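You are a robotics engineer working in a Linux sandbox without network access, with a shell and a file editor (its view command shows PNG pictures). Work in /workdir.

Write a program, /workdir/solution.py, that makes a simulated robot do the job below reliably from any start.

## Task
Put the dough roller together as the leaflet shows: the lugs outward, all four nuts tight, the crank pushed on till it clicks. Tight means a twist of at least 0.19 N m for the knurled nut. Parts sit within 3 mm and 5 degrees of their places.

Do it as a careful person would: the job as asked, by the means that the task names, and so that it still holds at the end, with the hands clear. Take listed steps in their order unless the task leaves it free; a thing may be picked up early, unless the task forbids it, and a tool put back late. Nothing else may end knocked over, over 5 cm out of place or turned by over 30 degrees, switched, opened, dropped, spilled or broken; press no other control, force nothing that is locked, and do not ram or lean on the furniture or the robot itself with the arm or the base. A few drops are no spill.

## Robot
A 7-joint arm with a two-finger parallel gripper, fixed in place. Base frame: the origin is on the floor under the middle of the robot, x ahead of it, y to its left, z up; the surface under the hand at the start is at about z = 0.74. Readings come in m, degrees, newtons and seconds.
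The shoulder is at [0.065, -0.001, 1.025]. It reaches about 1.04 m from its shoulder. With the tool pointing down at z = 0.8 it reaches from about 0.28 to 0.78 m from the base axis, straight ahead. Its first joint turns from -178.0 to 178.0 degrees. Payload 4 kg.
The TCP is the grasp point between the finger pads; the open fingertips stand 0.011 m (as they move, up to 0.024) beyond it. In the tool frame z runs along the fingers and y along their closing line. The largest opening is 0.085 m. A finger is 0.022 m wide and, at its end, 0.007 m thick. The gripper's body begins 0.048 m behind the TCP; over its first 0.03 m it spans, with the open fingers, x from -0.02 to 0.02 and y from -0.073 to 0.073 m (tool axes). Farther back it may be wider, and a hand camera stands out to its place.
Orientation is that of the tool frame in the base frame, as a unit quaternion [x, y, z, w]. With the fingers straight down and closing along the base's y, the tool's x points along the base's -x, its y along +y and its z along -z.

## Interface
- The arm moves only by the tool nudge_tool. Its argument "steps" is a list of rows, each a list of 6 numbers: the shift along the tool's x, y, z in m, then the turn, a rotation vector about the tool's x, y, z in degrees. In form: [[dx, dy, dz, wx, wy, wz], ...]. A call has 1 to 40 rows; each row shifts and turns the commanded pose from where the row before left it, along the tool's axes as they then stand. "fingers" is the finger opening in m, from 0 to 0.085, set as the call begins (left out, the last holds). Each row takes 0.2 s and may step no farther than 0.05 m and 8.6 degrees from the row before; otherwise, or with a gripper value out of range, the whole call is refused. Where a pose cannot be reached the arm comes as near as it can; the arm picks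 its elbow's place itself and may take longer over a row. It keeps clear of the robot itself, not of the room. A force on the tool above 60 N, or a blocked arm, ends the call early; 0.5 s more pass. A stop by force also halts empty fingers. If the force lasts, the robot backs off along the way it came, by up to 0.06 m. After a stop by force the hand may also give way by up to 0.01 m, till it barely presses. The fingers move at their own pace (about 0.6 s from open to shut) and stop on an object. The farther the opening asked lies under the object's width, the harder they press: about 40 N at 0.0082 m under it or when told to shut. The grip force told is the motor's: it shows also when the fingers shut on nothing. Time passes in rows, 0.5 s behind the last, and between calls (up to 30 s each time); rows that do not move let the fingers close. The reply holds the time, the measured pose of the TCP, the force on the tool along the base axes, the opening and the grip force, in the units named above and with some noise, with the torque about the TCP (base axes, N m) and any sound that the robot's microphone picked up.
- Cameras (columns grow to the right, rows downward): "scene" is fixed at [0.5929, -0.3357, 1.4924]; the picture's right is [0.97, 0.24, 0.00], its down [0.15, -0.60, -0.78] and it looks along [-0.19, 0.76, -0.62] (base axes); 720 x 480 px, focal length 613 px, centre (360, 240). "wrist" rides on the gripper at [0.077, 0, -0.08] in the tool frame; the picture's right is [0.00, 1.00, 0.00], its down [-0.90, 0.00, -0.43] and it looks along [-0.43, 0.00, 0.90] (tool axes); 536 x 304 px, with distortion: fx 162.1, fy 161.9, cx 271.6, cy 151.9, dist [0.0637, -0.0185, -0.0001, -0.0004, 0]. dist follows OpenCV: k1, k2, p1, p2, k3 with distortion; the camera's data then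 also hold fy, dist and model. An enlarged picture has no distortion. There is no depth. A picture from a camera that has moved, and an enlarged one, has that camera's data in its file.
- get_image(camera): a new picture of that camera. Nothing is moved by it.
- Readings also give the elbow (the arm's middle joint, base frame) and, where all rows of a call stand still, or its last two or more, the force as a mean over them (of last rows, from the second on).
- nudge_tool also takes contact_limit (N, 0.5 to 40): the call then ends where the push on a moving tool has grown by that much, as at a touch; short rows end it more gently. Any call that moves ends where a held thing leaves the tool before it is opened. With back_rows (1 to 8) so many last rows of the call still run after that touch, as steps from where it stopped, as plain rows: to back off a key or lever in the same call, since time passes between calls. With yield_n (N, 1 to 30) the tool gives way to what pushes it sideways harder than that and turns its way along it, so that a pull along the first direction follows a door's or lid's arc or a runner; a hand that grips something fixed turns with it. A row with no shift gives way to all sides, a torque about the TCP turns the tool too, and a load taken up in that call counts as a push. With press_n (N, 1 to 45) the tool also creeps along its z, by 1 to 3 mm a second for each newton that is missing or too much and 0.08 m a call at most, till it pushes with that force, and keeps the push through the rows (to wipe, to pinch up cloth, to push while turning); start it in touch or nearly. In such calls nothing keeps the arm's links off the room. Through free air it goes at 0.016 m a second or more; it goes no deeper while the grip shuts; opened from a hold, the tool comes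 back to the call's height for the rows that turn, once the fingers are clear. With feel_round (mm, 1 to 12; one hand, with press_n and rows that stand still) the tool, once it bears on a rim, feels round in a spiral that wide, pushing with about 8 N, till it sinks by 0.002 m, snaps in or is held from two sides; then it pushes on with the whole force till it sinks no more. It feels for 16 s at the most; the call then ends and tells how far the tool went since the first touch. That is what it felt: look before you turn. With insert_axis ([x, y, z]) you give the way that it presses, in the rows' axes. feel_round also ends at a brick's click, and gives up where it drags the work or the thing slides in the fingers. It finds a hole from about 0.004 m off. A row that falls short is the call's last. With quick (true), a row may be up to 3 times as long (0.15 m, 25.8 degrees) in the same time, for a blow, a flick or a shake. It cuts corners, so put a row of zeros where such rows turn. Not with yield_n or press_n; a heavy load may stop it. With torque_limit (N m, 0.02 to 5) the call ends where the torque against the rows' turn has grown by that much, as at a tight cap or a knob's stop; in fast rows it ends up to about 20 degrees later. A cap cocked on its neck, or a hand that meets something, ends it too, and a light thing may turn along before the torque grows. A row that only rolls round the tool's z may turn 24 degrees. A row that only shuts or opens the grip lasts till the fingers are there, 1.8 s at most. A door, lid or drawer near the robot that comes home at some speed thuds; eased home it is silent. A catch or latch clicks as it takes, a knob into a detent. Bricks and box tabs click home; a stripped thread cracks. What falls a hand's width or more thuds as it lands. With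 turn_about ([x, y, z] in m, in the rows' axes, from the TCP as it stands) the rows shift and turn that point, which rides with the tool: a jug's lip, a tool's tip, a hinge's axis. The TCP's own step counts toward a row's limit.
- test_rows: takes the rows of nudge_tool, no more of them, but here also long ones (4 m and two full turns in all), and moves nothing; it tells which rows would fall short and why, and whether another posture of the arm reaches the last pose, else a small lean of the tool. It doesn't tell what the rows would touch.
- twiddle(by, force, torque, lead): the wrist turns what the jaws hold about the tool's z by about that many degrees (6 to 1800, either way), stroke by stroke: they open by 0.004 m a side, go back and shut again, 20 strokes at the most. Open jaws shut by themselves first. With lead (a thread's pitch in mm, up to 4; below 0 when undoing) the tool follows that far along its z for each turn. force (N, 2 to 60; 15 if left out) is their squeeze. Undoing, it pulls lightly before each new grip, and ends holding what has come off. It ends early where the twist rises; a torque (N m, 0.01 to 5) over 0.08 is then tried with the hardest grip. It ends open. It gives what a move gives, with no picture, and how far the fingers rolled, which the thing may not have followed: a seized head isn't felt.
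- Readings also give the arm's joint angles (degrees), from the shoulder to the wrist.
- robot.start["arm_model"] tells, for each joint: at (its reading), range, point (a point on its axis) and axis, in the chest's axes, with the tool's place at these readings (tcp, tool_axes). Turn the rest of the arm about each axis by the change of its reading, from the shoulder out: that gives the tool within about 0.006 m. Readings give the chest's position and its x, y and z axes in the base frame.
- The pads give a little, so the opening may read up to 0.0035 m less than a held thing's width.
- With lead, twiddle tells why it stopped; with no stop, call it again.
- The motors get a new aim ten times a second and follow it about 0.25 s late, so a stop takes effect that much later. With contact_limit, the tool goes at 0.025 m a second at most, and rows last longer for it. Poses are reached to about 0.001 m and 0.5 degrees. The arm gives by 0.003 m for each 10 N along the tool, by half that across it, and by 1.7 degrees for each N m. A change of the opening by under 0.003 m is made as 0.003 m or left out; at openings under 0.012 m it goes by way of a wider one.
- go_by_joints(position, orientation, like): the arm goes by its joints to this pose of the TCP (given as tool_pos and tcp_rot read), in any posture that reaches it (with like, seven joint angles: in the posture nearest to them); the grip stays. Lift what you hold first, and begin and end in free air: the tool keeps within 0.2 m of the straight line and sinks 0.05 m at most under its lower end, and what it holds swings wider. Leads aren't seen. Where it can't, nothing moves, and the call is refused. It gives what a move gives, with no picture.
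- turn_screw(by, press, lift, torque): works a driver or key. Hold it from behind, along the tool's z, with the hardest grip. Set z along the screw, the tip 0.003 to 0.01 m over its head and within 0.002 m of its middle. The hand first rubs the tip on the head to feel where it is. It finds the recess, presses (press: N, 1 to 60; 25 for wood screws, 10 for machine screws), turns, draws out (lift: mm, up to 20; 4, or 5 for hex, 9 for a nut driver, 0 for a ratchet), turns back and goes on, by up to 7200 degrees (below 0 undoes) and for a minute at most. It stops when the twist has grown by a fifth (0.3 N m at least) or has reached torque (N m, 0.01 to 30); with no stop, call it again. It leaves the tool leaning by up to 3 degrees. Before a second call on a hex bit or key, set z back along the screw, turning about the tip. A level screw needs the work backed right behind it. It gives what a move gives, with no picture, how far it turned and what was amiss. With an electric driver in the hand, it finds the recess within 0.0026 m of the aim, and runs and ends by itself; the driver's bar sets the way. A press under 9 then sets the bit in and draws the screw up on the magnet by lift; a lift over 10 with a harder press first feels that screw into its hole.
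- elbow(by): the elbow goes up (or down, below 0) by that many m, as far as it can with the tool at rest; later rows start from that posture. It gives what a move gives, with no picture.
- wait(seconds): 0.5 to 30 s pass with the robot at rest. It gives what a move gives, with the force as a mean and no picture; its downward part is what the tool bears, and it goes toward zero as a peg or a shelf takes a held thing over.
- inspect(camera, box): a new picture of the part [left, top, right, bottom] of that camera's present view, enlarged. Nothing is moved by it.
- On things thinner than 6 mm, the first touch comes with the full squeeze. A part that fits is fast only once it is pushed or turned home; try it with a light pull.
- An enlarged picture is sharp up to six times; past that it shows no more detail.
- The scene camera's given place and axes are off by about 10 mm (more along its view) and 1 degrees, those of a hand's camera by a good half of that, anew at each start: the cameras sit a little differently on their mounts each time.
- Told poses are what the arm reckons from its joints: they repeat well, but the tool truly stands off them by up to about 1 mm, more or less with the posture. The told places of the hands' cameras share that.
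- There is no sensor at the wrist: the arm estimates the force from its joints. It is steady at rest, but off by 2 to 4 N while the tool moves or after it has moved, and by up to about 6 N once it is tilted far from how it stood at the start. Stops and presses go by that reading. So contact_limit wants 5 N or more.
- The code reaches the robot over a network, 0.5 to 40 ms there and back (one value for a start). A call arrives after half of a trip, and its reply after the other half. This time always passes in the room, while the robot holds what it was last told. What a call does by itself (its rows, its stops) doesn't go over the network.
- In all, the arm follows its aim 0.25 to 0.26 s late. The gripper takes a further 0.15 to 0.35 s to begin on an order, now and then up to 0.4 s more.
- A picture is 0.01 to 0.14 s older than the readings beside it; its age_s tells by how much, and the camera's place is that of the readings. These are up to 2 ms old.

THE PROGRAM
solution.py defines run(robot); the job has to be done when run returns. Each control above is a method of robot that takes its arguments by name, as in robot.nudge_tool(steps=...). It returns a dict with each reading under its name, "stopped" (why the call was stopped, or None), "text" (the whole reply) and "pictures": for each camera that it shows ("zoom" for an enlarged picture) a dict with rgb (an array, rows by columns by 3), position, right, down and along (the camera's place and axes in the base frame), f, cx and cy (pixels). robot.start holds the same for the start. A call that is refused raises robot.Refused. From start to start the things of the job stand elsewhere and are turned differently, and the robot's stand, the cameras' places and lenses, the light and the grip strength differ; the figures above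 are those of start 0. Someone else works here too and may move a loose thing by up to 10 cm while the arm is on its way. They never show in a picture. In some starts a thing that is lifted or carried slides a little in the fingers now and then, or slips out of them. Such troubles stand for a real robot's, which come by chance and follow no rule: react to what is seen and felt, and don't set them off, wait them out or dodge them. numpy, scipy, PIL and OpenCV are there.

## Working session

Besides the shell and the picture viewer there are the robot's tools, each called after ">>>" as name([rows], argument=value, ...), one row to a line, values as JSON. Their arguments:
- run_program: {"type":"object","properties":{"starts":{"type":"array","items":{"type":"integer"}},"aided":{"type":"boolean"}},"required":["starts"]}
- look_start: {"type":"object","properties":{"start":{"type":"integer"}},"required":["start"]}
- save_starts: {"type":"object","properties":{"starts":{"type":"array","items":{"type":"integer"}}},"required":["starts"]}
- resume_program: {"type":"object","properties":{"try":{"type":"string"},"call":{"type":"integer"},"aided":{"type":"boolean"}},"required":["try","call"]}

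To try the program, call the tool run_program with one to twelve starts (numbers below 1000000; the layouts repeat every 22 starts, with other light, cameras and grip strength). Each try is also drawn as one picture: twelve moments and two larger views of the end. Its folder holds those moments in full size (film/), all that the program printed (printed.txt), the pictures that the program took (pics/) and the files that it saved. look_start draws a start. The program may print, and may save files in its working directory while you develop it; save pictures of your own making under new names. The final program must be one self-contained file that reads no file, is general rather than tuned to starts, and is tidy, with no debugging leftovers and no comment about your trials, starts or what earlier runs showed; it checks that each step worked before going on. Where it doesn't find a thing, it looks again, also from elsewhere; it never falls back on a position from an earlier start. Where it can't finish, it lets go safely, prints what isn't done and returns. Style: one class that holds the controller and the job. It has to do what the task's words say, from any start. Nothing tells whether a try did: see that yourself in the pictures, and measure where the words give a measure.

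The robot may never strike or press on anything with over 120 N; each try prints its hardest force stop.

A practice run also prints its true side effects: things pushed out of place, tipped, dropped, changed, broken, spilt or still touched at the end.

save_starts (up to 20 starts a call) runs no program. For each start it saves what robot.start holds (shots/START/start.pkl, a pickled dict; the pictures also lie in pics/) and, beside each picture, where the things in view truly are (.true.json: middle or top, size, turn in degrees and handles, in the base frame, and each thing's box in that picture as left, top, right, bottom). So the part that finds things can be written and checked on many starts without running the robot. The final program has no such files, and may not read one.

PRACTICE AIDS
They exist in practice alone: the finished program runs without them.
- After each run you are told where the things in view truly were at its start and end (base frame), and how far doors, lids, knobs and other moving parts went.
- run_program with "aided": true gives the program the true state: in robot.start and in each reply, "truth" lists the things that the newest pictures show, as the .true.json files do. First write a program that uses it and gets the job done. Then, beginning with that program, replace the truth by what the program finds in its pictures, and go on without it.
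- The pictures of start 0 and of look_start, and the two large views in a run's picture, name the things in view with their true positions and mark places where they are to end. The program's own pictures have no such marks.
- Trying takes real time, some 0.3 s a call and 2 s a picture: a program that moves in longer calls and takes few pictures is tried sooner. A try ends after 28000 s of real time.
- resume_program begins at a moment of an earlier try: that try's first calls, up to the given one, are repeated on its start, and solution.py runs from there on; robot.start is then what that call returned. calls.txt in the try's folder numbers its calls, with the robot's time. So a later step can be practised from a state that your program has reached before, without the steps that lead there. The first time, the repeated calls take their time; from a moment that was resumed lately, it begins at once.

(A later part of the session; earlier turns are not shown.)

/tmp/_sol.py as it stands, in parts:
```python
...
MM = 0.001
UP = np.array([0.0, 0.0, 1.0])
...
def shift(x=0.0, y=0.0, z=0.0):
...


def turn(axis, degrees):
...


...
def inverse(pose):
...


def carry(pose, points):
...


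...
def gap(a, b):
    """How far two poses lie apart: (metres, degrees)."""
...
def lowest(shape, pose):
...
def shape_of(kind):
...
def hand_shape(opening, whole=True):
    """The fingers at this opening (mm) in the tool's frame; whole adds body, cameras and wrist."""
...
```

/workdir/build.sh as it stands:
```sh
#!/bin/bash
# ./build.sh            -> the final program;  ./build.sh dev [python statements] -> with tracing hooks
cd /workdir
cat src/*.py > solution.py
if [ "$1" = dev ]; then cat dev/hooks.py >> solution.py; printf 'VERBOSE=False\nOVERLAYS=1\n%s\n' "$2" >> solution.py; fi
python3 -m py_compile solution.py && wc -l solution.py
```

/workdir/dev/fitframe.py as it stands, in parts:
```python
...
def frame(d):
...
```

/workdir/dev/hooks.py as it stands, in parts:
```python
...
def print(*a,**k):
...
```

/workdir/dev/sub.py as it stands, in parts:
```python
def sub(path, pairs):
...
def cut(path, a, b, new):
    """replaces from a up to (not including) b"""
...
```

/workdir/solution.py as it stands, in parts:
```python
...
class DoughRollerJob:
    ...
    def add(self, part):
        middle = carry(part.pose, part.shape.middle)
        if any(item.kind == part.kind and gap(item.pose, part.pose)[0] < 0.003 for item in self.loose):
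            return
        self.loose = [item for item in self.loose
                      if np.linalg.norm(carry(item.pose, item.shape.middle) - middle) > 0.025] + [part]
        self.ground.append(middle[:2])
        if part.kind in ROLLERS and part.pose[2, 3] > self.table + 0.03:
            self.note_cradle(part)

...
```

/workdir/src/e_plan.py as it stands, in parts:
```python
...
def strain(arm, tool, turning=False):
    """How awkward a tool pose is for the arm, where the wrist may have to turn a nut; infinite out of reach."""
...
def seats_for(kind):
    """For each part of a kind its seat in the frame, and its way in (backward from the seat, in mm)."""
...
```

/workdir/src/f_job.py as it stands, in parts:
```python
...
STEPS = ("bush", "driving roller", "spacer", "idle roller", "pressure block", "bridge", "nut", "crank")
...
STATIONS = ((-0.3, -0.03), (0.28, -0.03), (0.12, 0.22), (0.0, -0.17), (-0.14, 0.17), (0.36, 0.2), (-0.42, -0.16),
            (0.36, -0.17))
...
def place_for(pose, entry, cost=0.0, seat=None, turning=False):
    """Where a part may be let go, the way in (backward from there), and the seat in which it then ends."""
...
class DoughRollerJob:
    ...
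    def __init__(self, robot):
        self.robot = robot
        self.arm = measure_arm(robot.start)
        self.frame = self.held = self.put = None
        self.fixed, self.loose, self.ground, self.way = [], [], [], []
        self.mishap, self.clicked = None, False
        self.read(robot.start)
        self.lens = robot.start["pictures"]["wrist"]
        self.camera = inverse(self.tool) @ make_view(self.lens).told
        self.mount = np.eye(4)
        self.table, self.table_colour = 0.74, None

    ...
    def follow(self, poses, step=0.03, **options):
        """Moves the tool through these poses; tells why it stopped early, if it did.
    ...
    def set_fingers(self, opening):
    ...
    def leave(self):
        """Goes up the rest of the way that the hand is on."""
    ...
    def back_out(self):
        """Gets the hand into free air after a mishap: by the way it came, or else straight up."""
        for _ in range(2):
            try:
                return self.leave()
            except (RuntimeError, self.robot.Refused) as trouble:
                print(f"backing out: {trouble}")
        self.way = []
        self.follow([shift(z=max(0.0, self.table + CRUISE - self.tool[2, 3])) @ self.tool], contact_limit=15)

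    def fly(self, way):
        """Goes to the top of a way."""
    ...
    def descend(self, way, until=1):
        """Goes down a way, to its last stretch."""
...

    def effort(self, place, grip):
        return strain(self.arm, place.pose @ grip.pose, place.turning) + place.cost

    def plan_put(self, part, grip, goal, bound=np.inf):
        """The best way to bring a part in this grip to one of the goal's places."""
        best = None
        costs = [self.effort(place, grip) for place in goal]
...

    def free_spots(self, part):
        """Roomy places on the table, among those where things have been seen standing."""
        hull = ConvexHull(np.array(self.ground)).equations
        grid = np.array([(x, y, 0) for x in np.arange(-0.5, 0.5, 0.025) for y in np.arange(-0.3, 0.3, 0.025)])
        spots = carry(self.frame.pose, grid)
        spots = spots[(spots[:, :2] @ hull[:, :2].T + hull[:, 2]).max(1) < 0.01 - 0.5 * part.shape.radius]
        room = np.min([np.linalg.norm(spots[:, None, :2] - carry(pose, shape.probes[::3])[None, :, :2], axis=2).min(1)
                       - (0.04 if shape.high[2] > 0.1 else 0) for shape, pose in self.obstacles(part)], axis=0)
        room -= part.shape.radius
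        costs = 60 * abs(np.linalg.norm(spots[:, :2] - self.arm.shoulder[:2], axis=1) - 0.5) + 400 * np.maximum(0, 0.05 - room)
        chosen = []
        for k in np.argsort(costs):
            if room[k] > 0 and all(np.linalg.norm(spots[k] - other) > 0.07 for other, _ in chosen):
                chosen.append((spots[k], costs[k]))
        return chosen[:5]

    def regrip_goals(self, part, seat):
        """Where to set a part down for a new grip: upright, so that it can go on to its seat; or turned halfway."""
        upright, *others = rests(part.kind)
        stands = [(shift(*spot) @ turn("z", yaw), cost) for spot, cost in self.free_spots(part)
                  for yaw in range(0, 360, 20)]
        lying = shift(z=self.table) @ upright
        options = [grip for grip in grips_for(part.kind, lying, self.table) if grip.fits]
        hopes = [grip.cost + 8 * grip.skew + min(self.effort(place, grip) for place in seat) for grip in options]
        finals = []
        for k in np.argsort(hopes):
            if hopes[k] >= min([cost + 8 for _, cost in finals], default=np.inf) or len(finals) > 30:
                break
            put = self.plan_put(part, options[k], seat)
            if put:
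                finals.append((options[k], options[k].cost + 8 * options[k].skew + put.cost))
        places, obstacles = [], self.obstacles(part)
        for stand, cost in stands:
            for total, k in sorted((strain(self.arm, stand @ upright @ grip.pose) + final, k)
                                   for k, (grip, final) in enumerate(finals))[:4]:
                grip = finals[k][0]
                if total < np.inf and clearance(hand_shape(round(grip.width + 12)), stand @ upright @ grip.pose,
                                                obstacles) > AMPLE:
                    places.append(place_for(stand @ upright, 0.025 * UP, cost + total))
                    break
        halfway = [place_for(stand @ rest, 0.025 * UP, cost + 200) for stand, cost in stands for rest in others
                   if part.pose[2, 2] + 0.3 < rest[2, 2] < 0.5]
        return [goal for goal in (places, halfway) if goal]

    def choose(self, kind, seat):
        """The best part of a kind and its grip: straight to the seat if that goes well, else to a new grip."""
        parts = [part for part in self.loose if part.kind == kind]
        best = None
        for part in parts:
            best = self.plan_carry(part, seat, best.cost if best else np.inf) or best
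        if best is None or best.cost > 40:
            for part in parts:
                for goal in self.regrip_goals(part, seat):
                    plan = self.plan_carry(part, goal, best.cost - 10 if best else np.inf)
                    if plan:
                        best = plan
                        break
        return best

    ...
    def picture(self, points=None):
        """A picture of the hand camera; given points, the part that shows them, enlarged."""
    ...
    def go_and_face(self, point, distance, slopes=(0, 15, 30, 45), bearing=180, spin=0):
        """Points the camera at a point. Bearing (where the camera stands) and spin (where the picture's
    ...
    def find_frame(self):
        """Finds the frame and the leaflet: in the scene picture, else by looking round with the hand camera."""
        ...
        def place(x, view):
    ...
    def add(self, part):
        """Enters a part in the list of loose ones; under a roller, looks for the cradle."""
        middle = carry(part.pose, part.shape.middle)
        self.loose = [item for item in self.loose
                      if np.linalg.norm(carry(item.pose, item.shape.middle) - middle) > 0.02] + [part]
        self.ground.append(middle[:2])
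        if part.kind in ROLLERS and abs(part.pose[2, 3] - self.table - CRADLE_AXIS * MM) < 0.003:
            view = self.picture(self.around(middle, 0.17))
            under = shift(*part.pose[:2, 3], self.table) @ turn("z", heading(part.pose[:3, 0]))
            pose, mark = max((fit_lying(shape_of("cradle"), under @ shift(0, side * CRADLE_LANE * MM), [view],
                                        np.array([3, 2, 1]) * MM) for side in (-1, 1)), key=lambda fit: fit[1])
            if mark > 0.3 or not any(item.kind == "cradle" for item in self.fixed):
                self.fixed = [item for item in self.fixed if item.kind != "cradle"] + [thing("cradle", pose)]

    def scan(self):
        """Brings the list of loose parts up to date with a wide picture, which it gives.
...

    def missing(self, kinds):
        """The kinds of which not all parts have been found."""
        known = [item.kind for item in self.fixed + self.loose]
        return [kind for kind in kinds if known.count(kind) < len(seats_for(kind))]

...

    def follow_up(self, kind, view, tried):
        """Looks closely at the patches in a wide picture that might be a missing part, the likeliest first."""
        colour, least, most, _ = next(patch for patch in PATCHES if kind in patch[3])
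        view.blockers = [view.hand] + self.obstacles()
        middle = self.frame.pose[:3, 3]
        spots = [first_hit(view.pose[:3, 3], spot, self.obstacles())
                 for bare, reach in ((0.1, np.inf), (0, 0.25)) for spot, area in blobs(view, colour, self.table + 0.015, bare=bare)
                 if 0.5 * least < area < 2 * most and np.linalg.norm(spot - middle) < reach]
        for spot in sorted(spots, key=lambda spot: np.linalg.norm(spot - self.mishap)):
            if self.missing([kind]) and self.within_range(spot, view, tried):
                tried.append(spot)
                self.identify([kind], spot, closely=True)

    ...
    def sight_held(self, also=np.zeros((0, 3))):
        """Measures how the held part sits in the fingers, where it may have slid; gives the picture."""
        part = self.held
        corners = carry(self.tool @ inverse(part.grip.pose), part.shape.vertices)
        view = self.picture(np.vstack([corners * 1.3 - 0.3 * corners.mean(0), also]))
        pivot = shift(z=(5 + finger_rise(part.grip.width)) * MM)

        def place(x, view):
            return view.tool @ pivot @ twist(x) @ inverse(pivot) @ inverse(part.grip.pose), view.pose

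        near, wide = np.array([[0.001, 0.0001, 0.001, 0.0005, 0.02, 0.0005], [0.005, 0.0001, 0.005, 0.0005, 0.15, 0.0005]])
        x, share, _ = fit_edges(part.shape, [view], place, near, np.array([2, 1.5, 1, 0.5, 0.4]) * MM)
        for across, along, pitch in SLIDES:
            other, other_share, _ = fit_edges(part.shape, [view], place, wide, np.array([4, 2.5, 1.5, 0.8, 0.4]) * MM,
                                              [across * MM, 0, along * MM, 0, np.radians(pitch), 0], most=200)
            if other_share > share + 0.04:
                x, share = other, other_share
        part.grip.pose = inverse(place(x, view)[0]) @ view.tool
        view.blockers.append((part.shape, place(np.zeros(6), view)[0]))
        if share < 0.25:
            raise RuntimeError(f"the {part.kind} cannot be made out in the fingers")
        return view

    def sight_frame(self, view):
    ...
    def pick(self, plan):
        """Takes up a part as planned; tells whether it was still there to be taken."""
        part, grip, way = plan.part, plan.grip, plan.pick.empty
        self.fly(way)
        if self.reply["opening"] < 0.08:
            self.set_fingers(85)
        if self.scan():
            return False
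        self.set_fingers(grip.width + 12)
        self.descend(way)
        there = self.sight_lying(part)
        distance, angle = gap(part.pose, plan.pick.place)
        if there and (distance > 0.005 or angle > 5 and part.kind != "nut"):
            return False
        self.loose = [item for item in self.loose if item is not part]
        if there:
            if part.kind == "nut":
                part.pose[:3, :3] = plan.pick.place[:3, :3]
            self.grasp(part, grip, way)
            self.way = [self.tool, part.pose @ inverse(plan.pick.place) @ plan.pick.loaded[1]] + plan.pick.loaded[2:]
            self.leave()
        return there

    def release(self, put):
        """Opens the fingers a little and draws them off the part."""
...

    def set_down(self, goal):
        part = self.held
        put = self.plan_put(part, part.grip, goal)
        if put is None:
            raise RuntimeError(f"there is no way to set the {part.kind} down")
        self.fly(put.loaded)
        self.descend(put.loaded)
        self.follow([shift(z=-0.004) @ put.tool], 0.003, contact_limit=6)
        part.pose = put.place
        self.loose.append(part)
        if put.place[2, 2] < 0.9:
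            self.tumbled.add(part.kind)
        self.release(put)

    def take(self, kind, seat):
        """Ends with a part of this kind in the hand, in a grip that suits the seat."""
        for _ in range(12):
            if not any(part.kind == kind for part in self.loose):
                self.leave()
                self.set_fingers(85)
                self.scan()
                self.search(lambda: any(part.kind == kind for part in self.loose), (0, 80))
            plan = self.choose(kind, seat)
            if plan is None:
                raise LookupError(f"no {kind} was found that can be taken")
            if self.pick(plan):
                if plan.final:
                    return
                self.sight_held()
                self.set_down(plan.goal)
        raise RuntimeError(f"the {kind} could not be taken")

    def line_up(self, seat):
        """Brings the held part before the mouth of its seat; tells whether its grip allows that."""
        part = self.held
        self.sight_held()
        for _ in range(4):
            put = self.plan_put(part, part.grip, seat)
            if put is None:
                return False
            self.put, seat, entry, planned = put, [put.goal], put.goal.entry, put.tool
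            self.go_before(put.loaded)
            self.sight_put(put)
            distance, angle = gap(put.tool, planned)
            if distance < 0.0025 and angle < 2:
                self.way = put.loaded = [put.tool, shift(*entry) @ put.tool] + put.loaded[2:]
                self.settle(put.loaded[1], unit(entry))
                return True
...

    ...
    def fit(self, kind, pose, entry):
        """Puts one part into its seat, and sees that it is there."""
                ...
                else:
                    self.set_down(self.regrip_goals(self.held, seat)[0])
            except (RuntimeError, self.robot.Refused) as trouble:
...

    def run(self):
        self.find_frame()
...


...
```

```bash
cd /workdir && cat src/e_plan.py; cat dev/hooks.py; cat dev/t_plan.py dev/replan.py dev/sub.py dev/log.sh dev/show.py
```

```text
# ---------------------------------------------------------------- the arm

def measure_arm(start):
    model = start["arm_model"]
    points = np.array(model["point"] + [model["tcp"]]) + start["chest position"]
    upper, fore, hand = np.linalg.norm(np.diff(points[1::2], axis=0), axis=1)
    limits = np.array(model["range"]) + np.array([8, 6, 6, 6, 6, 5, 12])[:, None] * (1, -1)
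    return Record(shoulder=np.r_[points[0, :2], points[1, 2]], upper=upper, fore=fore, hand=hand, limits=limits)


def posture(arm, tool):
    """The joint angles that reach a tool pose with the elbow up, or None."""
    way = tool[:3, 3] - arm.hand * tool[:3, 2] - arm.shoulder
    span = np.linalg.norm(way)
    cosine = (span ** 2 - arm.upper ** 2 - arm.fore ** 2) / (2 * arm.upper * arm.fore)
    if abs(cosine) >= 1 or np.hypot(*way[:2]) < 0.19:
        return None
    bend = np.arccos(cosine)
    pitch = np.arccos(way[2] / span) - np.arctan2(arm.fore * np.sin(bend), arm.upper + arm.fore * cosine)
    swing, pitch, bend = heading(way), np.degrees(pitch), np.degrees(bend)
    rest = (turn("z", swing) @ turn("y", pitch + bend))[:3, :3].T @ tool[:3, :3]
    side, fold, roll = heading(rest[:, 2]), angle_between(rest[:, 2], UP), heading(rest[2] * (1, -1, 0))
    if abs(side) > 90:
        side, fold, roll = side + 180, -fold, roll + 180
    joints = wrap(np.array([swing, pitch, 0, bend, -side, fold, -roll]))
    return joints if ((joints > arm.limits[:, 0]) & (joints < arm.limits[:, 1])).all() else None


def tool_at(arm, joints):
    pose = shift(*arm.shoulder)
    for (twist_by, fold_by), length in zip(np.reshape(joints[:6], (3, 2)) * [(1, 1), (-1, 1), (-1, 1)],
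                                           (arm.upper, arm.fore, arm.hand)):
        pose = pose @ turn("z", twist_by) @ turn("y", fold_by) @ shift(z=length)
    return pose @ turn("z", 180 - joints[6])


def strain(arm, tool, turning=False):
    """How awkward a tool pose is for the arm, where the wrist may have to turn a nut; infinite out of reach."""
    joints = posture(arm, tool)
    if joints is None:
        return np.inf
    roll = 0.1 * abs(joints[6] - 80) if turning else 0.03 * abs(joints[6])
    return (0.15 * angle_between(tool[:3, 2], -UP) + roll + 0.6 * max(0, 35 - joints[3])
            + 0.4 * max(0, 20 - abs(joints[5])))


def link_points(arm, tool, joints):
    """Points along the middle of the wrist and the forearm."""
    wrist = tool[:3, 3] - arm.hand * tool[:3, 2]
    elbow = arm.shoulder + arm.upper * (turn("z", joints[0]) @ turn("y", joints[1]))[:3, 2]
    return np.vstack([wrist + 0.03 * tool[:3, 2], np.linspace(wrist, elbow, 10)])


def way_up(arm, tool, legs, top):
    """Tool poses along these legs and then up to the height top, keeping within reach; or None."""
    poses = [tool]
    for leg in legs:
        poses.append(shift(*leg) @ poses[-1])
    if any(posture(arm, pose) is None for pose in poses):
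        return None
    while poses[-1][2, 3] < top - MM:
        raised = shift(z=min(0.03, top - poses[-1][2, 3])) @ poses[-1]
        outward = unit((raised[:3, 3] - arm.hand * raised[:3, 2] - arm.shoulder) * (1, 1, 0))
        for step in np.r_[0:-0.05:-0.004, 0.004:0.03:0.004]:
            joints = posture(arm, shift(*outward * step) @ raised)
            if joints is not None and joints[3] > 20:
                break
        else:
            return None
        poses.append(shift(*outward * step) @ raised)
    return poses


def room_along(arm, poses, bodies, obstacles, enough):
    """The least distance of the forearm and of bodies that ride on the tool from the obstacles."""
    least = enough
    for tool in [poses[0]] + [pose for a, b in zip(poses, poses[1:]) for pose in between(a, b, 0.008)]:
        for shape, pose in bodies:
            least = clearance(shape, tool @ pose, obstacles, least)
        if least <= 0:
            return least
    for tool in poses:
        points = link_points(arm, tool, posture(arm, tool))
        for shape, pose in obstacles:
            if shape.radius > 0.15:
                least = min(least, distances(shape, carry(inverse(pose), points)).min() - 0.05)
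    return least


# ---------------------------------------------------------------- grips, seats and rests

def grip_lines(kind):
    """Where a part can be pinched: (middle and closing line as a pose's origin and y, width in mm,
    how far the fingertips go past the middle in mm, cost, whether the part can be fitted so)."""
    def at(x, y, z):
        return shift(x * MM, y * MM, z * MM)

    along_x, along_z = turn("z", 90), turn("x", 90)
    if kind in BLOCKS:
        height, lug_low, lug_high = BLOCKS[kind]
        lug = (lug_low + lug_high) / 2
        return [(at(8.9, 0, lug) @ along_x, 44.2, 6, 0, True), (at(27.2, 0, lug), 14.9, 4.5, 14, True),
                (at(0, 0, height / 2), 36, 6, 8, False), (at(0, 0, height / 2) @ along_z, height, 6, 8, False)]
    if kind in ROLLERS:
        return [(at(-2, 0, 0) @ turn("x", spin), 44, 6.5, 0, True) for spin in np.arange(0, 180, 5.625)]
    if kind == "nut":
        return [(at(0, 0, 10.4) @ turn("z", spin), 26.2, 4.3, 0, True) for spin in range(0, 180, 15)]
    if kind == "bridge":
        return [(at(0, y, 6) @ along_x, 22, 1.5, abs(y) / 6, True) for y in (0, -24, 24)] + [
            (at(0, 0, 6) @ along_z, 12, 4.5, 0, False)]
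    return [(at(21.6, 33, 0) @ along_x, 8.1, 8, 3, False), (at(21.6, 33, 0) @ along_z, 12.4, 7, 3, False)] + [
        (at(*middle, 0) @ turn("x", spin), 24.1, 8, cost, cost < 5 and spin == 0)
        for middle, cost in (((4.5, 0), 0), ((1.5, 0), 2), ((45, 65.8), 10)) for spin in range(0, 180, 30)]


def grips_for(kind, pose, table, askew=False):
    """The grips on a lying part that keep the fingertips off the table; pose is the tool's in the part."""
    found = []
    for (line, width, beyond, cost, fits), flip, pitch in product(grip_lines(kind), (0, 180), range(0, 360, 5)):
        tool = pose @ line @ turn("x", flip) @ turn("y", pitch)
        slant = 0 if kind in ROLLERS else abs(tool[2, 1])
        if tool[2, 2] > -0.42 or slant > (0.75 if askew else 0.2):
            continue
        tool = tool @ shift(z=(beyond - 11 - finger_rise(width)) * MM)
        up = unit(UP - tool[2, 1] * tool[:3, 1])
        rise = max(0, table + 2 * MM - lowest(hand_shape(round(width)), tool)) / up[2]
        if rise > 9 * MM:
            continue
        held = inverse(pose) @ shift(*up * rise) @ tool
        skew = angle_between(held[:3, 2], -UP) if kind == "nut" else 0
        unseen = max(0, -carry(inverse(held), shape_of(kind).middle)[0])
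        found.append(Record(pose=held, width=width, cost=cost + 30 * slant + (rise + 0.8 * unseen) / MM,
                            fits=fits and skew < 11, skew=skew))
    return found


def seats_for(kind):
    """For each part of a kind its seat in the frame, and its way in (backward from the seat, in mm)."""
    sides = [shift(-CHEEK * MM) @ turn("z", 180), shift(CHEEK * MM)]
    if kind == "nut":
        return [(side @ shift(0, y * MM, 0.168), (0, 0, 18)) for side in sides for y in (-STUD, STUD)]
    if kind == "crank":
        return [(shift((SHAFT_END - BORE) * MM, 0, 0.090), (BORE + 4, 0, 0))]
    height, entry = {"bush": (70, 90), "driving roller": (90, 78), "spacer": (90, 70), "idle roller": (136, 32),
                     "pressure block": (136, 27), "bridge": (POST_TOP, 30)}[kind]
    return [(side @ shift(z=height * MM), (0, 0, entry)) for side in ([np.eye(4)] if kind in ROLLERS else sides)]


def twins(kind):
    """The turns of a part in its seat that come to the same."""
    axis, step = {"nut": ("z", 15), "bridge": ("z", 180), "crank": ("x", 10), "driving roller": ("x", 22.5),
                  "idle roller": ("x", 22.5)}.get(kind, ("z", 360))
    return [turn(axis, angle) for angle in np.arange(0, 360, step)]


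def rests(kind):
    """The ways in which a part can lie on the table, the upright one first."""
    if kind in BLOCKS:
        turns = [np.eye(4), turn("x", 90), turn("x", -90), turn("y", -90), turn("x", 180)]
    elif kind in ROLLERS:
        turns = [turn("y", 1.3)]
    else:
        turns = [turn("x", angle) for angle in {"nut": (0, 90, 180), "bridge": (0, 90), "crank": (0, 180)}[kind]]
    shape = shape_of(kind)
    return [shift(*-carry(pose, shape.middle)[:2], -lowest(shape, pose)) @ pose for pose in turns]


def lying_poses(kind, spot, table, level):
    """Poses in which a part may lie at a spot: upright, in its other rests, or askew on something."""
    shape = shape_of(kind)
    lying = [shift(z=CRADLE_AXIS * MM)] * (kind in ROLLERS) + rests(kind)
    poses = [shift(*spot[:2], table) @ turn("z", yaw) @ rest for rest in lying[:1 if level else None]
             for yaw in ([0] if kind == "nut" and abs(rest[2, 2]) > 0.9 else range(0, 360, 4 if kind in ROLLERS else 9))]
    if level:
        return poses
    if kind in ROLLERS:
        turns = [turn("z", yaw) @ turn("y", tilt) for yaw in range(0, 360, 4) for tilt in (-24, -12, 0, 12, 24)]
        spot = spot + 0.03 * UP
    else:
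        turns = [twist(np.r_[0, 0, 0, vector]) for vector in Rotation.random(400 if kind == "nut" else 3000, 0).as_rotvec()]
    return poses + [shift(*spot) @ turned @ shift(*-shape.middle) for turned in turns]


# ================================================================ development hooks (never in the final program)
import time as _time, pickle as _pickle
from PIL import Image as _Image
_KIND={'brass bush':'bush','spacer block':'spacer','pressure block':'pressure block','knurled nut':'nut','bearing bridge':'bridge','crank':'crank','driving roller':'driving roller','idle roller':'idle roller'}
_S=Record(n=0,pics=0,job=None,truth=[],depth=0,fits=[])
import builtins as _b
_LOG=[None]
def _p(*a):
    if _LOG[0] is None: _LOG[0]=open('log.txt','w')
    _b.print(f'[{_S.n:3d}|{_S.pics:3d}]'+' '*_S.depth,*a,flush=True,file=_LOG[0])
def print(*a,**k):
    _p('!!',*a); _b.print(f'[{_S.n}|{_S.pics}]',*[str(x)[:160] for x in a],flush=True)
def _r(v,k=1): return np.round(np.asarray(v,float),k).tolist()
def _inframe(pose):
    r=inverse(_S.job.frame.pose)@pose
    return f'{_r(r[:3,3]*1000)} yaw {heading(r[:3,0]):.1f} tilt {angle_between(r[:3,2],UP):.1f}'
def _desc(tool):
    j=posture(_S.job.arm,tool); z=_S.job.frame.pose[:3,:3].T@-tool[:3,2]
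    return f"lean {angle_between(tool[:3,2],-UP):.0f}>{heading(z):.0f} j4 {j[3]:.0f} j7 {j[6]:.0f}"
def _overlay(view,items,name):
    im=view.rgb.copy()
    for sh,pose in items:
        b=view.blockers; view.blockers=[e for e in b if e[0] is not sh]
        e=visible_edges(sh,pose,view,300); view.blockers=b
        for p,o in zip(e.pixels,e.outline):
            cv2.circle(im,(int(round(p[0]*16)),int(round(p[1]*16))),12,(255,0,255) if o else (0,255,255),-1,cv2.LINE_AA,4)
    _Image.fromarray(im).save(f'o{_S.pics:03d}_{name}.jpg',quality=88)
class _Spy:
    def __init__(s,robot): s.r=robot; s.start=robot.start; s.Refused=robot.Refused
    def __getattr__(s,name):
        f=getattr(s.r,name)
        def call(**k):
            _S.n+=1
            try: r=f(**k)
            except Exception as e:
                _p('REFUSED',name,e); raise
            if r.get('pictures'): _S.pics+=1
            if r.get('truth'): _S.truth=r['truth']
            o={a:b for a,b in k.items() if a not in('steps','position','orientation','like','camera','box')}
            odd=[l for l in r['text'].split('\n') if l.split(':')[0] not in ('clock','tool_pos','tcp_rot','wrist_force','mean force','torque','opening','grip_force','joint angles','elbow','chest position','chest axes',"joints allow a turn about the tool's z of") and l.strip() and not l.startswith('truth')]
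            if name in('nudge_tool','go_by_joints','twiddle','wait') and (VERBOSE or r['stopped'] or name=='twiddle' or 'heard' in r['text'] or 'press_n' in o):
                _p('   .',name,len(k.get('steps',[])),{a:(_r(b,3)) for a,b in o.items()},'t',r['clock'],'F',r['wrist_force'],'T',r['torque'],'op',r['opening'],r['grip_force'],'j',_r(r['joint angles'],0),'|',' / '.join(odd).split('; the commanded')[0].replace('the force on the tool changed by as much as was asked','touch')[:300])
            return r
        return call
def _wrap(name,after=None,before=None):
    f=getattr(DoughRollerJob,name)
    def g(self,*a,**k):
        _S.job=self
        if before: before(self,*a,**k)
        t=_time.process_time()
        r=f(self,*a,**k)
        _S.cpu=_time.process_time()-t
        if after: after(self,r,*a,**k)
        return r
    setattr(DoughRollerJob,name,g)
_fe=fit_edges
def fit_edges(*a,**k):
    r=_fe(*a,**k); _S.fit=r; _S.fits.append(r); _S.views=a[1]; return r
_fl=fit_lying
def fit_lying(*a,**k):
    r=_fl(*a,**k); _S.mark=r[1]; _S.__dict__.setdefault('lmarks',[]).append(round(r[1],2)); return r
_lo=locate
def locate(shape,view,*a,**k):
    r=_lo(shape,view,*a,**k); _S.__dict__.setdefault('marks',[]).append(round(r[1],2)); _S.view=view; return r
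def _vs_truth(part):
    c=carry(part.pose,part.shape.middle)
    T=[t for t in _S.truth if _KIND.get(t['name'])==part.kind]
    if not T: return ''
    t=min(T,key=lambda t:np.linalg.norm(c-t['centre'])); return f"err {_r((c-t['centre'])*1000)} yaw {heading(part.pose[:3,0]):.1f} vs {t['yaw']} tilt {t['tilt']}"
def _cal(self,r,rough):
    _p('calibrated',len(_S.views),'views share',round(_S.fit[1],2),'frame',_r(self.frame.pose[:3,3],4),round(heading(self.frame.pose[:3,0]),2),'x',_r(_S.fit[0]*1000))
    for i,v in enumerate(_S.views): _overlay(v,[(self.frame.shape,self.frame.pose)],f'cal{i}')
_wrap('calibrate',_cal)
def _id(self,r,kinds,middle,radius):
    _p('identify',kinds,_r(carry(inverse(self.frame.pose),middle)*1000,0),_S.marks,'->',r and (r.kind,_inframe(r.pose),_vs_truth(r)),f'{_S.cpu:.1f}s')
    if r and OVERLAYS>1: _overlay(_S.view,[(r.shape,r.pose)],'id')
_wrap('identify',_id,lambda *a:setattr(_S,'marks',[]))
_wrap('scan',lambda self,r:_p('scan changed',r,'missing',self.missing(STEPS),len(self.loose)))
_wrap('note_cradle',lambda self,r,x:_p('cradle',_inframe(self.fixed[-1].pose)))
def _ch(self,r,kind,seat):
    _p('choose',kind,r and f"{'seat' if r.final else 'STAGE'} w{r.grip.width:.0f} cost {r.cost:.0f} at {_inframe(r.part.pose)} {_desc(r.pick.tool)}",f'{_S.cpu:.1f}s')
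_wrap('choose',_ch)
def _sl(self,r,part):
    _p('sight_lying',r,_S.lmarks,_inframe(part.pose),_vs_truth(part)); _overlay(_S.views[0],[(part.shape,part.pose)],'lying')
_wrap('sight_lying',_sl,lambda *a:setattr(_S,'lmarks',[]))
def _sh(self,r,*a):
    pose=r.tool@inverse(self.held.grip.pose); d=inverse(self.held.grip.pose)@_S.pre_grip; m=carry(inverse(self.held.grip.pose),self.held.shape.middle)-carry(inverse(_S.pre_grip),self.held.shape.middle)
    _p('sight_held share',round(_S.fits[0][1],2),round(max(f[1] for f in _S.fits),2),_S.fits[0][2],'moved',_r(m*1000,1),round(np.degrees(rotation_vector(d)[1]),1),f'{_S.cpu:.1f}s',_inframe(pose),_vs_truth(Record(kind=self.held.kind,shape=self.held.shape,pose=pose)))
    if not a: _overlay(r,[(self.held.shape,pose)],'held')
def _shb(self,*a): _S.pre_grip=self.held.grip.pose; _S.fits=[]
_wrap('sight_held',_sh,_shb)
def _ss(self,r,kind,put):
    _p('sight_seated',kind,[round(float(f[1]),2) for f in _S.fits[1:]][:8],r and (_r(self.frame.pose[:3,:3].T@(r.pose[:3,3]-put.goal.seat[:3,3])*1000,2),round(colour_match(r.shape,r.pose,_S.views[0]),2),_vs_truth(r)))
    _overlay(_S.views[0],[(shape_of(kind),r.pose if r else put.goal.seat)],'seated')
_wrap('sight_seated',_ss,lambda *a:setattr(_S,'fits',[]))
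_wrap('bed_roller',lambda self,r,put:_p('bedded off',_r(self.frame.pose[:3,:3].T@(self.tool[:3,3]-put.tool[:3,3])*1000,2)))
def _sf(self,r,view):
    _p('sight_frame share',round(_S.fit[1],2),_S.fit[2],'x',_r(_S.fit[0]*1000,2))
    if self.held: _overlay(view,[(self.frame.shape,r),(self.held.shape,view.tool@inverse(self.held.grip.pose))],'frame')
_wrap('sight_frame',_sf)
_wrap('settle',lambda self,r,pose,back:_p('settled',_r(self.frame.pose[:3,:3].T@(self.tool[:3,3]-pose[:3,3])*1000,2),round(gap(self.tool,pose)[1],2),_desc(pose)))
_wrap('short_of',lambda self,r,put:_S.__dict__.get('last_short')!=_S.n and (setattr(_S,'last_short',_S.n) or 1) and _p('short',round(r*1000,2),'off',_r(self.frame.pose[:3,:3].T@(self.tool[:3,3]-put.tool[:3,3])*1000,2),'F',_r(self.frame.pose[:3,:3].T@self.reply['wrist_force'])))
_wrap('fit',lambda self,r,kind,*a:_p('== fitted',kind,'clock',self.reply['clock']))
_S.states={}
def _pic(self,view,points=None):
    _S.states[_S.pics]=dict(pose=view.pose,tool=view.tool,opening=round(self.held.grip.width if self.held else self.reply['opening']/MM),table_colour=self.table_colour,table=self.table,
        fixed=[(t.kind,t.pose) for t in self.fixed],loose=[(t.kind,t.pose) for t in self.loose],held=self.held and (self.held.kind,self.held.grip.pose,self.held.grip.width))
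_wrap('picture',_pic)
_wrap('identify',lambda self,r,*a:_S.states[_S.pics].update(call=('identify',a)))
_wrap('sight_lying',None,lambda self,part:setattr(_S,'pre',(part.kind,part.pose)))
_wrap('sight_lying',lambda self,r,part:_S.states[_S.pics].update(call=('lying',_S.pre)))
_wrap('move',lambda self,r,poses,*a,**k:VERBOSE and len(a) and a[0]==0.002 and _p('  miss',_r(self.frame.pose[:3,:3].T@(self.tool[:3,3]-poses[-1][:3,3])*1000,2),round(gap(self.tool,poses[-1])[1],2)))
_run=run
def run(robot):
    t=_time.time()
    try: _run(_Spy(robot))
    except Exception as e:
        import traceback; _p(traceback.format_exc()); print('CRASH',repr(e),traceback.extract_tb(e.__traceback__)[-1][1:3])
    finally: _pickle.dump(_S.states,open('states.pkl','wb')); print('END wall',round(_time.time()-t),'cpu',round(_time.process_time()),'fitted',len([t for t in _S.job.fixed if t.kind in STEPS]),'clock',_S.job.reply['clock'])

def _odd(r): return ' / '.join(l for l in r['text'].split('\n') if l.split(':')[0] not in ('clock','tool_pos','tcp_rot','wrist_force','mean force','torque','opening','grip_force','joint angles','elbow','chest position','chest axes',"joints allow a turn about the tool's z of") and l.strip() and not l.startswith('truth'))
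def _show(j,tag):
    F=inverse(j.frame.pose); t=F@j.tool; r=j.reply
    _p('X',tag,'t',r['clock'],'pos',np.round(t[:3,3]*1000,2).tolist(),'yaw',round(heading(t[:3,1]),1),'lean',round(angle_between(t[:3,2],-UP),2),'F',np.round(F[:3,:3]@r['wrist_force'],1).tolist(),'T',r['torque'],'op',r['opening'],'|',_odd(r)[:300])
def _truth(j,name):
    r=j.robot.get_image(camera='wrist')
    for t in r.get('truth',[]):
        if name in t['name']: _p('X   truth',t['name'],np.round(carry(inverse(j.frame.pose),t['centre'])*1000,1).tolist(),t['yaw'],t['tilt'])
"""offline planning over the saved layouts, from the truth"""
import sys,time,pickle; sys.path.insert(0,'/workdir/dev')
from lib import *
globals().update(load_src())
F=pickle.load(open('dev/frames.pkl','rb'))
KIND={'brass bush':'bush','spacer block':'spacer','pressure block':'pressure block','knurled nut':'nut','bearing bridge':'bridge','crank':'crank','driving roller':'driving roller','idle roller':'idle roller','roller cradle':'cradle'}
def true_pose(t):
    k=KIND[t['name']]; c=t['centre']; y=t['yaw']
    if k in BLOCKS: return shift(c[0],c[1],.74)@turn('z',y)@shift(-.009)
    if k in ('nut','bridge','cradle'): return shift(c[0],c[1],.74)@turn('z',y)
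    if k in ROLLERS: return shift(c[0],c[1],.774)@turn('z',y+90)@shift(-.019*(k=='driving roller'))
    return shift(c[0],c[1],.752)@turn('z',y-90)@shift(*-shape_of('crank').middle)
def describe(job,tool):
    j=posture(job.arm,tool); z=job.frame.pose[:3,:3].T@-tool[:3,2]
    return f"lean {angle_between(tool[:3,2],-UP):.0f}->{heading(z):.0f} j4 {j[3]:.0f} j7 {j[6]:.0f}"
class Fake: pass
def layout(s):
    r=Fake(); r.start=pickle.load(open(f'shots/{s}/start.pkl','rb'))
    job=DoughRollerJob(r)
    P=F[s].copy(); P=shift(*P[:2,3],.74)@turn('z',45*round(heading(P[:3,0])/45))
    job.frame=thing('frame',P); job.fixed=[job.frame,thing('leaflet',P@shift(-.28,.2))]
    job.ground=list(carry(P,job.frame.shape.vertices)[:,:2])
    T={}
    for c in ('scene','wrist'):
        for t in json.load(open(f'shots/{s}/pics/000_{c}.true.json'))['things']: T[tuple(np.round(t['centre'],3))]=t
    for t in T.values():
        k=KIND[t['name']]
        if k=='cradle': continue
        job.loose.append(thing(k,true_pose(t))); job.ground.append(np.array(t['centre'][:2]))
        if k=='driving roller': job.fixed.append(thing('cradle',true_pose(t)@shift(0,.045,-.034)))
    return job
def upto(job,kind,n=0):
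    """everything before the nth part of this kind is fitted"""
    for k in STEPS:
        for i,(pose,entry) in enumerate(seats_for(k)):
            if k==kind and i==n: return job.seat_goal(k,pose,entry)
            job.fixed.append(thing(k,job.frame.pose@pose))
        job.loose=[p for p in job.loose if p.kind!=k]
def play(s,only=STEPS):
    job=layout(s); P=job.frame.pose
    print('== start',s)
    for kind in STEPS:
        for pose,entry in seats_for(kind):
            place=P@pose
            seat=job.seat_goal(kind,pose,entry)
            if kind not in only: job.loose=[p for p in job.loose if p.kind!=kind]
            for it in range(4):
                if not any(p.kind==kind for p in job.loose): break
                t0=time.time(); plan=job.choose(kind,seat)
                if plan is None: print(f'  {kind}: NO PLAN {time.time()-t0:.1f}s',[(carry(inverse(P),p.pose[:3,3])[:2].round(3),np.hypot(*(p.pose[:2,3]-(.06,0))).round(2)) for p in job.loose if p.kind==kind]); break
                put=job.plan_put(plan.part,plan.grip,plan.goal)
                print(f"  {kind:15s} {'seat ' if plan.final else 'STAGE'} w{plan.grip.width:.0f} cost {plan.cost:.0f} | pick r{np.hypot(*(plan.part.pose[:2,3]-(.06,0))):.2f} {describe(job,plan.pick.tool)} c{plan.pick.cost:.0f} | put {describe(job,put.tool)} c{put.cost:.0f} | {time.time()-t0:.1f}s",flush=True)
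                plan.part.pose=put.place; plan.part.regrips=getattr(plan.part,'regrips',0)+1
                if plan.final:
                    job.loose=[p for p in job.loose if p is not plan.part]; break
            job.fixed.append(thing(kind,place))
if __name__=='__main__' and len(sys.argv)>1:
    only=[a for a in sys.argv[1:] if not a.isdigit()] or STEPS
    for s in [int(a) for a in sys.argv[1:] if a.isdigit()]: play(s,only)
"""replan.py RUN [pic]: a job object in the state of a run's picture"""
import sys,pickle,time; sys.path.insert(0,'/workdir/dev')
from lib import *
globals().update(load_src())
class Fake: pass
def job_at(run,n=None):
    d=glob.glob(f'/workdir/runs/{run}*')[0]; S=pickle.load(open(d+'/states.pkl','rb')); st=S[n or max(S)]
    s=int(d.split('start')[-1]); r=Fake(); r.start=pickle.load(open(f'/workdir/shots/{s%22 if s%22<20 else 0}/start.pkl','rb'))
    job=DoughRollerJob(r); job.fixed=[thing(*e) for e in st['fixed']]; job.loose=[thing(*e) for e in st['loose']]
    job.frame=job.fixed[0]; job.table=st['table']; job.ground=list(carry(job.frame.pose,job.frame.shape.vertices)[:,:2])
    seen={}
    for q in S.values():
        for k,p in q['loose']: seen[tuple(np.round(p[:2,3],2))]=p[:2,3]
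    job.ground+=list(seen.values())
    return job
def describe(job,tool):
    j=posture(job.arm,tool); z=job.frame.pose[:3,:3].T@-tool[:3,2]
    return f"lean {angle_between(tool[:3,2],-UP):.0f}->{heading(z):.0f} "+(f"j4 {j[3]:.0f} j7 {j[6]:.0f}" if j is not None else 'OUT')
def inframe(job,pose):
    r=inverse(job.frame.pose)@pose
    return f'{np.round(r[:3,3]*1000).tolist()} yaw {heading(r[:3,0]):.0f} tilt {angle_between(r[:3,2],UP):.0f}'
def sub(path, pairs):
    s=open('/workdir/'+path).read()
    for a,b in pairs:
        assert s.count(a)==1,(s.count(a),a)
        s=s.replace(a,b)
    open('/workdir/'+path,'w').write(s)
def cut(path, a, b, new):
    """replaces from a up to (not including) b"""
    s=open('/workdir/'+path).read()
    assert s.count(a)==1,(s.count(a),a)
    i=s.index(a); j=s.index(b,i+1) if b else len(s)
    open('/workdir/'+path,'w').write(s[:i]+new+s[j:])
#!/bin/bash
# log.sh RUN : the trace without routine lines
d=$(ls -d /workdir/runs/$1* | head -1); f=$d/log.txt; [ -f $f ] || f=$d/printed.txt
grep -v -E '    \. .*\| $|-> None|scan changed False' $f | sed 's/np.float32(\([^)]*\))/\1/g' | cut -c1-${2:-210}
import sys,glob; sys.path.insert(0,'/workdir/dev')
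from lib import *
# show.py RUN cols item... ; item = oNNN (overlay) or pNNN (program picture number as printed)
d=glob.glob(f'/workdir/runs/{sys.argv[1]}*')[0]; ims=[]
P=sorted(glob.glob(d+'/pics/*.png'),key=lambda f:int(os.path.basename(f).split('_')[0]))
P=[f for f in P if not os.path.basename(f).startswith('000_')]
for it in sys.argv[3:]:
    z=1
    if '*' in it: it,z=it.split('*'); z=float(z)
    fs=sorted(glob.glob(f'{d}/o{int(it[1:]):03d}_*.jpg')) if it[0]=='o' else [P[int(it[1:])-1]] if it[0]=='p' else sorted(glob.glob(d+'/film/*'))[int(it[1:]):][:1]
    for f in fs:
        im=np.array(Image.open(f).convert('RGB'))
        if z!=1: im=cv2.resize(im,None,fx=z,fy=z,interpolation=cv2.INTER_CUBIC if z>1 else cv2.INTER_AREA)
        cv2.putText(im,os.path.basename(f)[:-4],(3,12),0,.4,(255,255,0),1); ims.append(im)
tile(ims,'/workdir/dev/m.png',int(sys.argv[2]))
```

```bash
cd /workdir && cp -r src /tmp/src_before && cat > /tmp/ed.py <<'EOF'
import sys; sys.path.insert(0,'/workdir/dev')
from sub import *
P='src/f_job.py'
sub(P,[
("""        self.mishap, self.clicked = None, False
""","""        self.mishap, self.unfound, self.clicked = None, set(), False
"""),
("""    def effort(self, place, grip):
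        return strain(self.arm, place.pose @ grip.pose, place.turning) + place.cost
""","""    def effort(self, place, grip):
        tool = place.pose @ grip.pose
        if tool[2, 2] > -0.2 or lowest(hand_shape(round(grip.width)), tool) < self.table + MM:
            return np.inf
        return strain(self.arm, tool, place.turning) + place.cost
"""),
("""        \"\"\"Where to set a part down for a new grip: upright, so that it can go on to its seat; or turned halfway.\"\"\"
        upright, *others = rests(part.kind)
        stands = [(shift(*spot) @ turn("z", yaw), cost) for spot, cost in self.free_spots(part)
                  for yaw in range(0, 360, 20)]
""","""        \"\"\"Where to set a part down for a new grip: upright, so that it can go on to its seat; turned halfway; anyhow.\"\"\"
        upright, *others = rests(part.kind)
        stands = self.free_stands(part)
"""),
("""        return [goal for goal in (places, halfway) if goal]
""","""        return [goal for goal in (places, halfway, self.rest_goal(part)) if goal]
"""),
("""    def free_spots(self, part):
        \"\"\"Roomy places on the table, among those where things have been seen standing.\"\"\"
""","""    def free_stands(self, part):
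        \"\"\"Roomy places on the table, among those where things have been seen standing, each turned every way.\"\"\"
"""),
("""        return chosen[:5]
""","""        return [(shift(*spot) @ turn("z", yaw), cost) for spot, cost in chosen[:5] for yaw in range(0, 360, 20)]

    def rest_goal(self, part):
        \"\"\"Where to set a part down in any of its rests, or else turned as it is.\"\"\"
        now = self.tool @ inverse(part.grip.pose) if part is self.held else part.pose
        return [place_for(stand @ rest, 0.025 * UP, cost + 300 + 20 * rank) for stand, cost in self.free_stands(part)
                for rank, rest in enumerate(rests(part.kind) + [grounded(part.shape, now)])]
"""),
("""        if best is None or best.cost > 40:
""","""        if best is None or best.cost > 40 and not any(part.regrips for part in parts):
"""),
("""        middle = carry(part.pose, part.shape.middle)
        self.loose = [item for item in self.loose
""","""        if any(item.kind == part.kind and gap(item.pose, part.pose)[0] < 0.003 for item in self.loose):
            return
        middle = carry(part.pose, part.shape.middle)
        self.loose = [item for item in self.loose
"""),
])
cut(P,"    def missing(self, kinds):","    def follow_up(",'''    def missing(self):
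        """The kinds of which not all parts have been found."""
        known = [item.kind for item in self.fixed + self.loose]
        return [kind for kind in STEPS if known.count(kind) < len(seats_for(kind))]

    def search(self):
        """Looks over the table from one station after another, till no part is missing."""
        self.leave()
        self.set_fingers(85)
        stations = list(carry(self.frame.pose, [(x, y, 0) for x, y in STATIONS]))
        for spin in (0, 80, -80):
            tried = {kind: [] for kind in STEPS}
            for station in stations if self.mishap is None else [self.mishap] + stations:
                if self.missing() and self.go_and_face(station, 0.42, spin=spin):
                    view = self.scan()
                    for kind in self.missing() if self.mishap is not None else ():
                        self.follow_up(kind, view, tried[kind])
            if self.mishap is None:
                self.mishap = stations[0]
        self.unfound = set(self.missing())
        if not self.unfound:
            self.mishap = None

''')
sub(P,[
("if self.missing([kind]) and self.within_range","if kind in self.missing() and self.within_range"),
("""        \"\"\"Measures how the held part sits in the fingers, where it may have slid; gives the picture.\"\"\"
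""","""        \"\"\"Measures how the held part sits in the fingers, where it may have slid; gives the picture.\"\"\"
"""),
("""        part.grip.pose = inverse(place(x, view)[0]) @ view.tool
        view.blockers.append((part.shape, place(np.zeros(6), view)[0]))
        if share < 0.25:
            raise RuntimeError(f"the {part.kind} cannot be made out in the fingers")
        return view
""","""        part.askew = share < 0.25
        if not part.askew:
            part.grip.pose = inverse(place(x, view)[0]) @ view.tool
        view.blockers.append((part.shape, view.tool @ inverse(part.grip.pose)))
        return view
"""),
("""        if self.scan():
            return False
""","""        known = [id(item) for item in self.loose]
        self.scan()
        if known != [id(item) for item in self.loose]:
            return False
"""),
("""            self.leave()
        return there
""","""            self.leave()
        else:
            self.mishap = part.pose[:3, 3]
        return there
"""),
("""        self.sight_held()
        for _ in range(4):
            put = self.plan_put(part, part.grip, seat)
            if put is None:
                return False
""","""        self.sight_held()
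        if part.askew:
            return False
        for _ in range(4):
            put = self.plan_put(part, part.grip, seat)
            if put is None:
                return False
"""),
("self.set_down(self.regrip_goals(self.held, seat)[0])","self.set_down(self.regrip_goals(self.held, seat))"),
])
cut(P,"    def set_down(self, goal):","    def line_up(",'''    def set_down(self, goals):
        """Sets the held part on the table, at the first of these goals that its grip allows."""
        part, self.put = self.held, None
        put = next(filter(None, (self.plan_put(part, part.grip, goal) for goal in goals)), None)
        if put is None:
            raise RuntimeError(f"there is no way to set the {part.kind} down")
        self.fly(put.loaded)
        self.descend(put.loaded)
        self.follow([shift(z=-0.004) @ put.tool], 0.003, contact_limit=6)
        part.pose, part.askew, part.regrips = put.place, False, part.regrips + 1
        self.loose.append(part)
        self.release(put)

    def take(self, kind, seat):
        """Ends with a part of this kind in the hand, in a grip that suits the seat."""
        for _ in range(12):
            if set(self.missing()) - (self.unfound - {kind}):
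                self.search()
            plan = self.choose(kind, seat)
            if plan is None:
                break
            if self.pick(plan):
                if plan.final:
                    return
                self.sight_held()
                self.set_down([plan.goal, self.rest_goal(plan.part)])
        raise LookupError(f"no {kind} was found that could be taken")

''')
cut(P,"    def run(self):","def run(robot):",'''    def let_go(self):
        """Puts down what the hand still holds."""
        try:
            if self.held:
                self.set_down([self.rest_goal(self.held)])
        except (RuntimeError, self.robot.Refused) as trouble:
            print(f"letting go: {trouble}")

    def run(self):
        try:
            self.find_frame()
            for kind in STEPS:
                for pose, entry in seats_for(kind):
                    self.fit(kind, pose, entry)
            print("The dough roller is put together.")
        except (LookupError, RuntimeError, self.robot.Refused) as trouble:
            fitted = [item.kind for item in self.fixed]
            left = {kind: len(seats_for(kind)) - fitted.count(kind) for kind in STEPS}
            print(f"Not finished: {trouble}. Still to fit:",
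                  ", ".join(f"{count} x {kind}" for kind, count in left.items() if count))
            self.let_go()
        self.back_out()


''')
sub('src/e_plan.py',[
("""def rests(kind):
""","""def grounded(shape, pose):
    \"\"\"The pose, turned like this one, in which a shape stands on the origin.\"\"\"
    return shift(*-carry(pose, shape.middle)[:2], -lowest(shape, pose)) @ pose


def rests(kind):
"""),
("""    shape = shape_of(kind)
    return [shift(*-carry(pose, shape.middle)[:2], -lowest(shape, pose)) @ pose for pose in turns]
""","""    return [grounded(shape_of(kind), pose) for pose in turns]
""")])
EOF
python3 /tmp/ed.py && ./build.sh && sed -n '/def find_frame/,/def recognise/p' src/f_job.py | head -5; cat /tmp/e.py | head -30
```

```text
1688 solution.py
    def find_frame(self):
        """Finds the frame and the leaflet: in the scene picture, else by looking round with the hand camera."""
        view = paint(make_view(self.robot.get_image(camera="scene")["pictures"]["scene"]))
        rough = self.spot_frame(view)
        for azimuth in (0, 45, -45, 90, -90):
_gl=grip_lines
_MODE=[None]
def grip_lines(kind):
    if kind!='crank' or _MODE[0] is None: return _gl(kind)
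    at=lambda x,y,z: shift(x*MM,y*MM,z*MM)
    return [{'hub2':(at(2,0,0),24.1,7,0,True),'hub5':(at(5,0,0),24.1,9,0,True),'arm':(at(21.6,29,0)@turn('z',90),8.1,8,0,True),'handle':(at(41,65.8,0),24.1,9,0,True)}[_MODE[0]]]
def _exp(self):
    self.find_frame()
    self.search(lambda: not self.missing(STEPS))
    for mode in ['arm','hub2','hub5','handle']*6:
        _MODE[0]=mode
        try:
            for _ in range(4):
                if not any(p.kind=='crank' for p in self.loose):
                    self.leave(); self.set_fingers(85); self.scan(); self.search(lambda: any(p.kind=='crank' for p in self.loose))
                part=[p for p in self.loose if p.kind=='crank'][0]
                rest=rests('crank')[int(part.pose[2,2]<0)]
                goal=[place_for(shift(*spot)@turn('z',yaw)@rest,0.025*UP,c) for spot,c in self.free_spots(part) for yaw in range(0,360,30)]
                plan=self.plan_carry(part,goal)
                _p('X mode',mode,plan and _desc(plan.pick.tool))
                if self.pick(plan): break
            self.sight_held(); _show(self,'held')
            self.set_down(plan.goal)
        except (RuntimeError,self.robot.Refused) as t:
            print(mode,t); self.back_out()
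            if self.held: self.held=None; self.set_fingers(85)
DoughRollerJob.run=_exp
```

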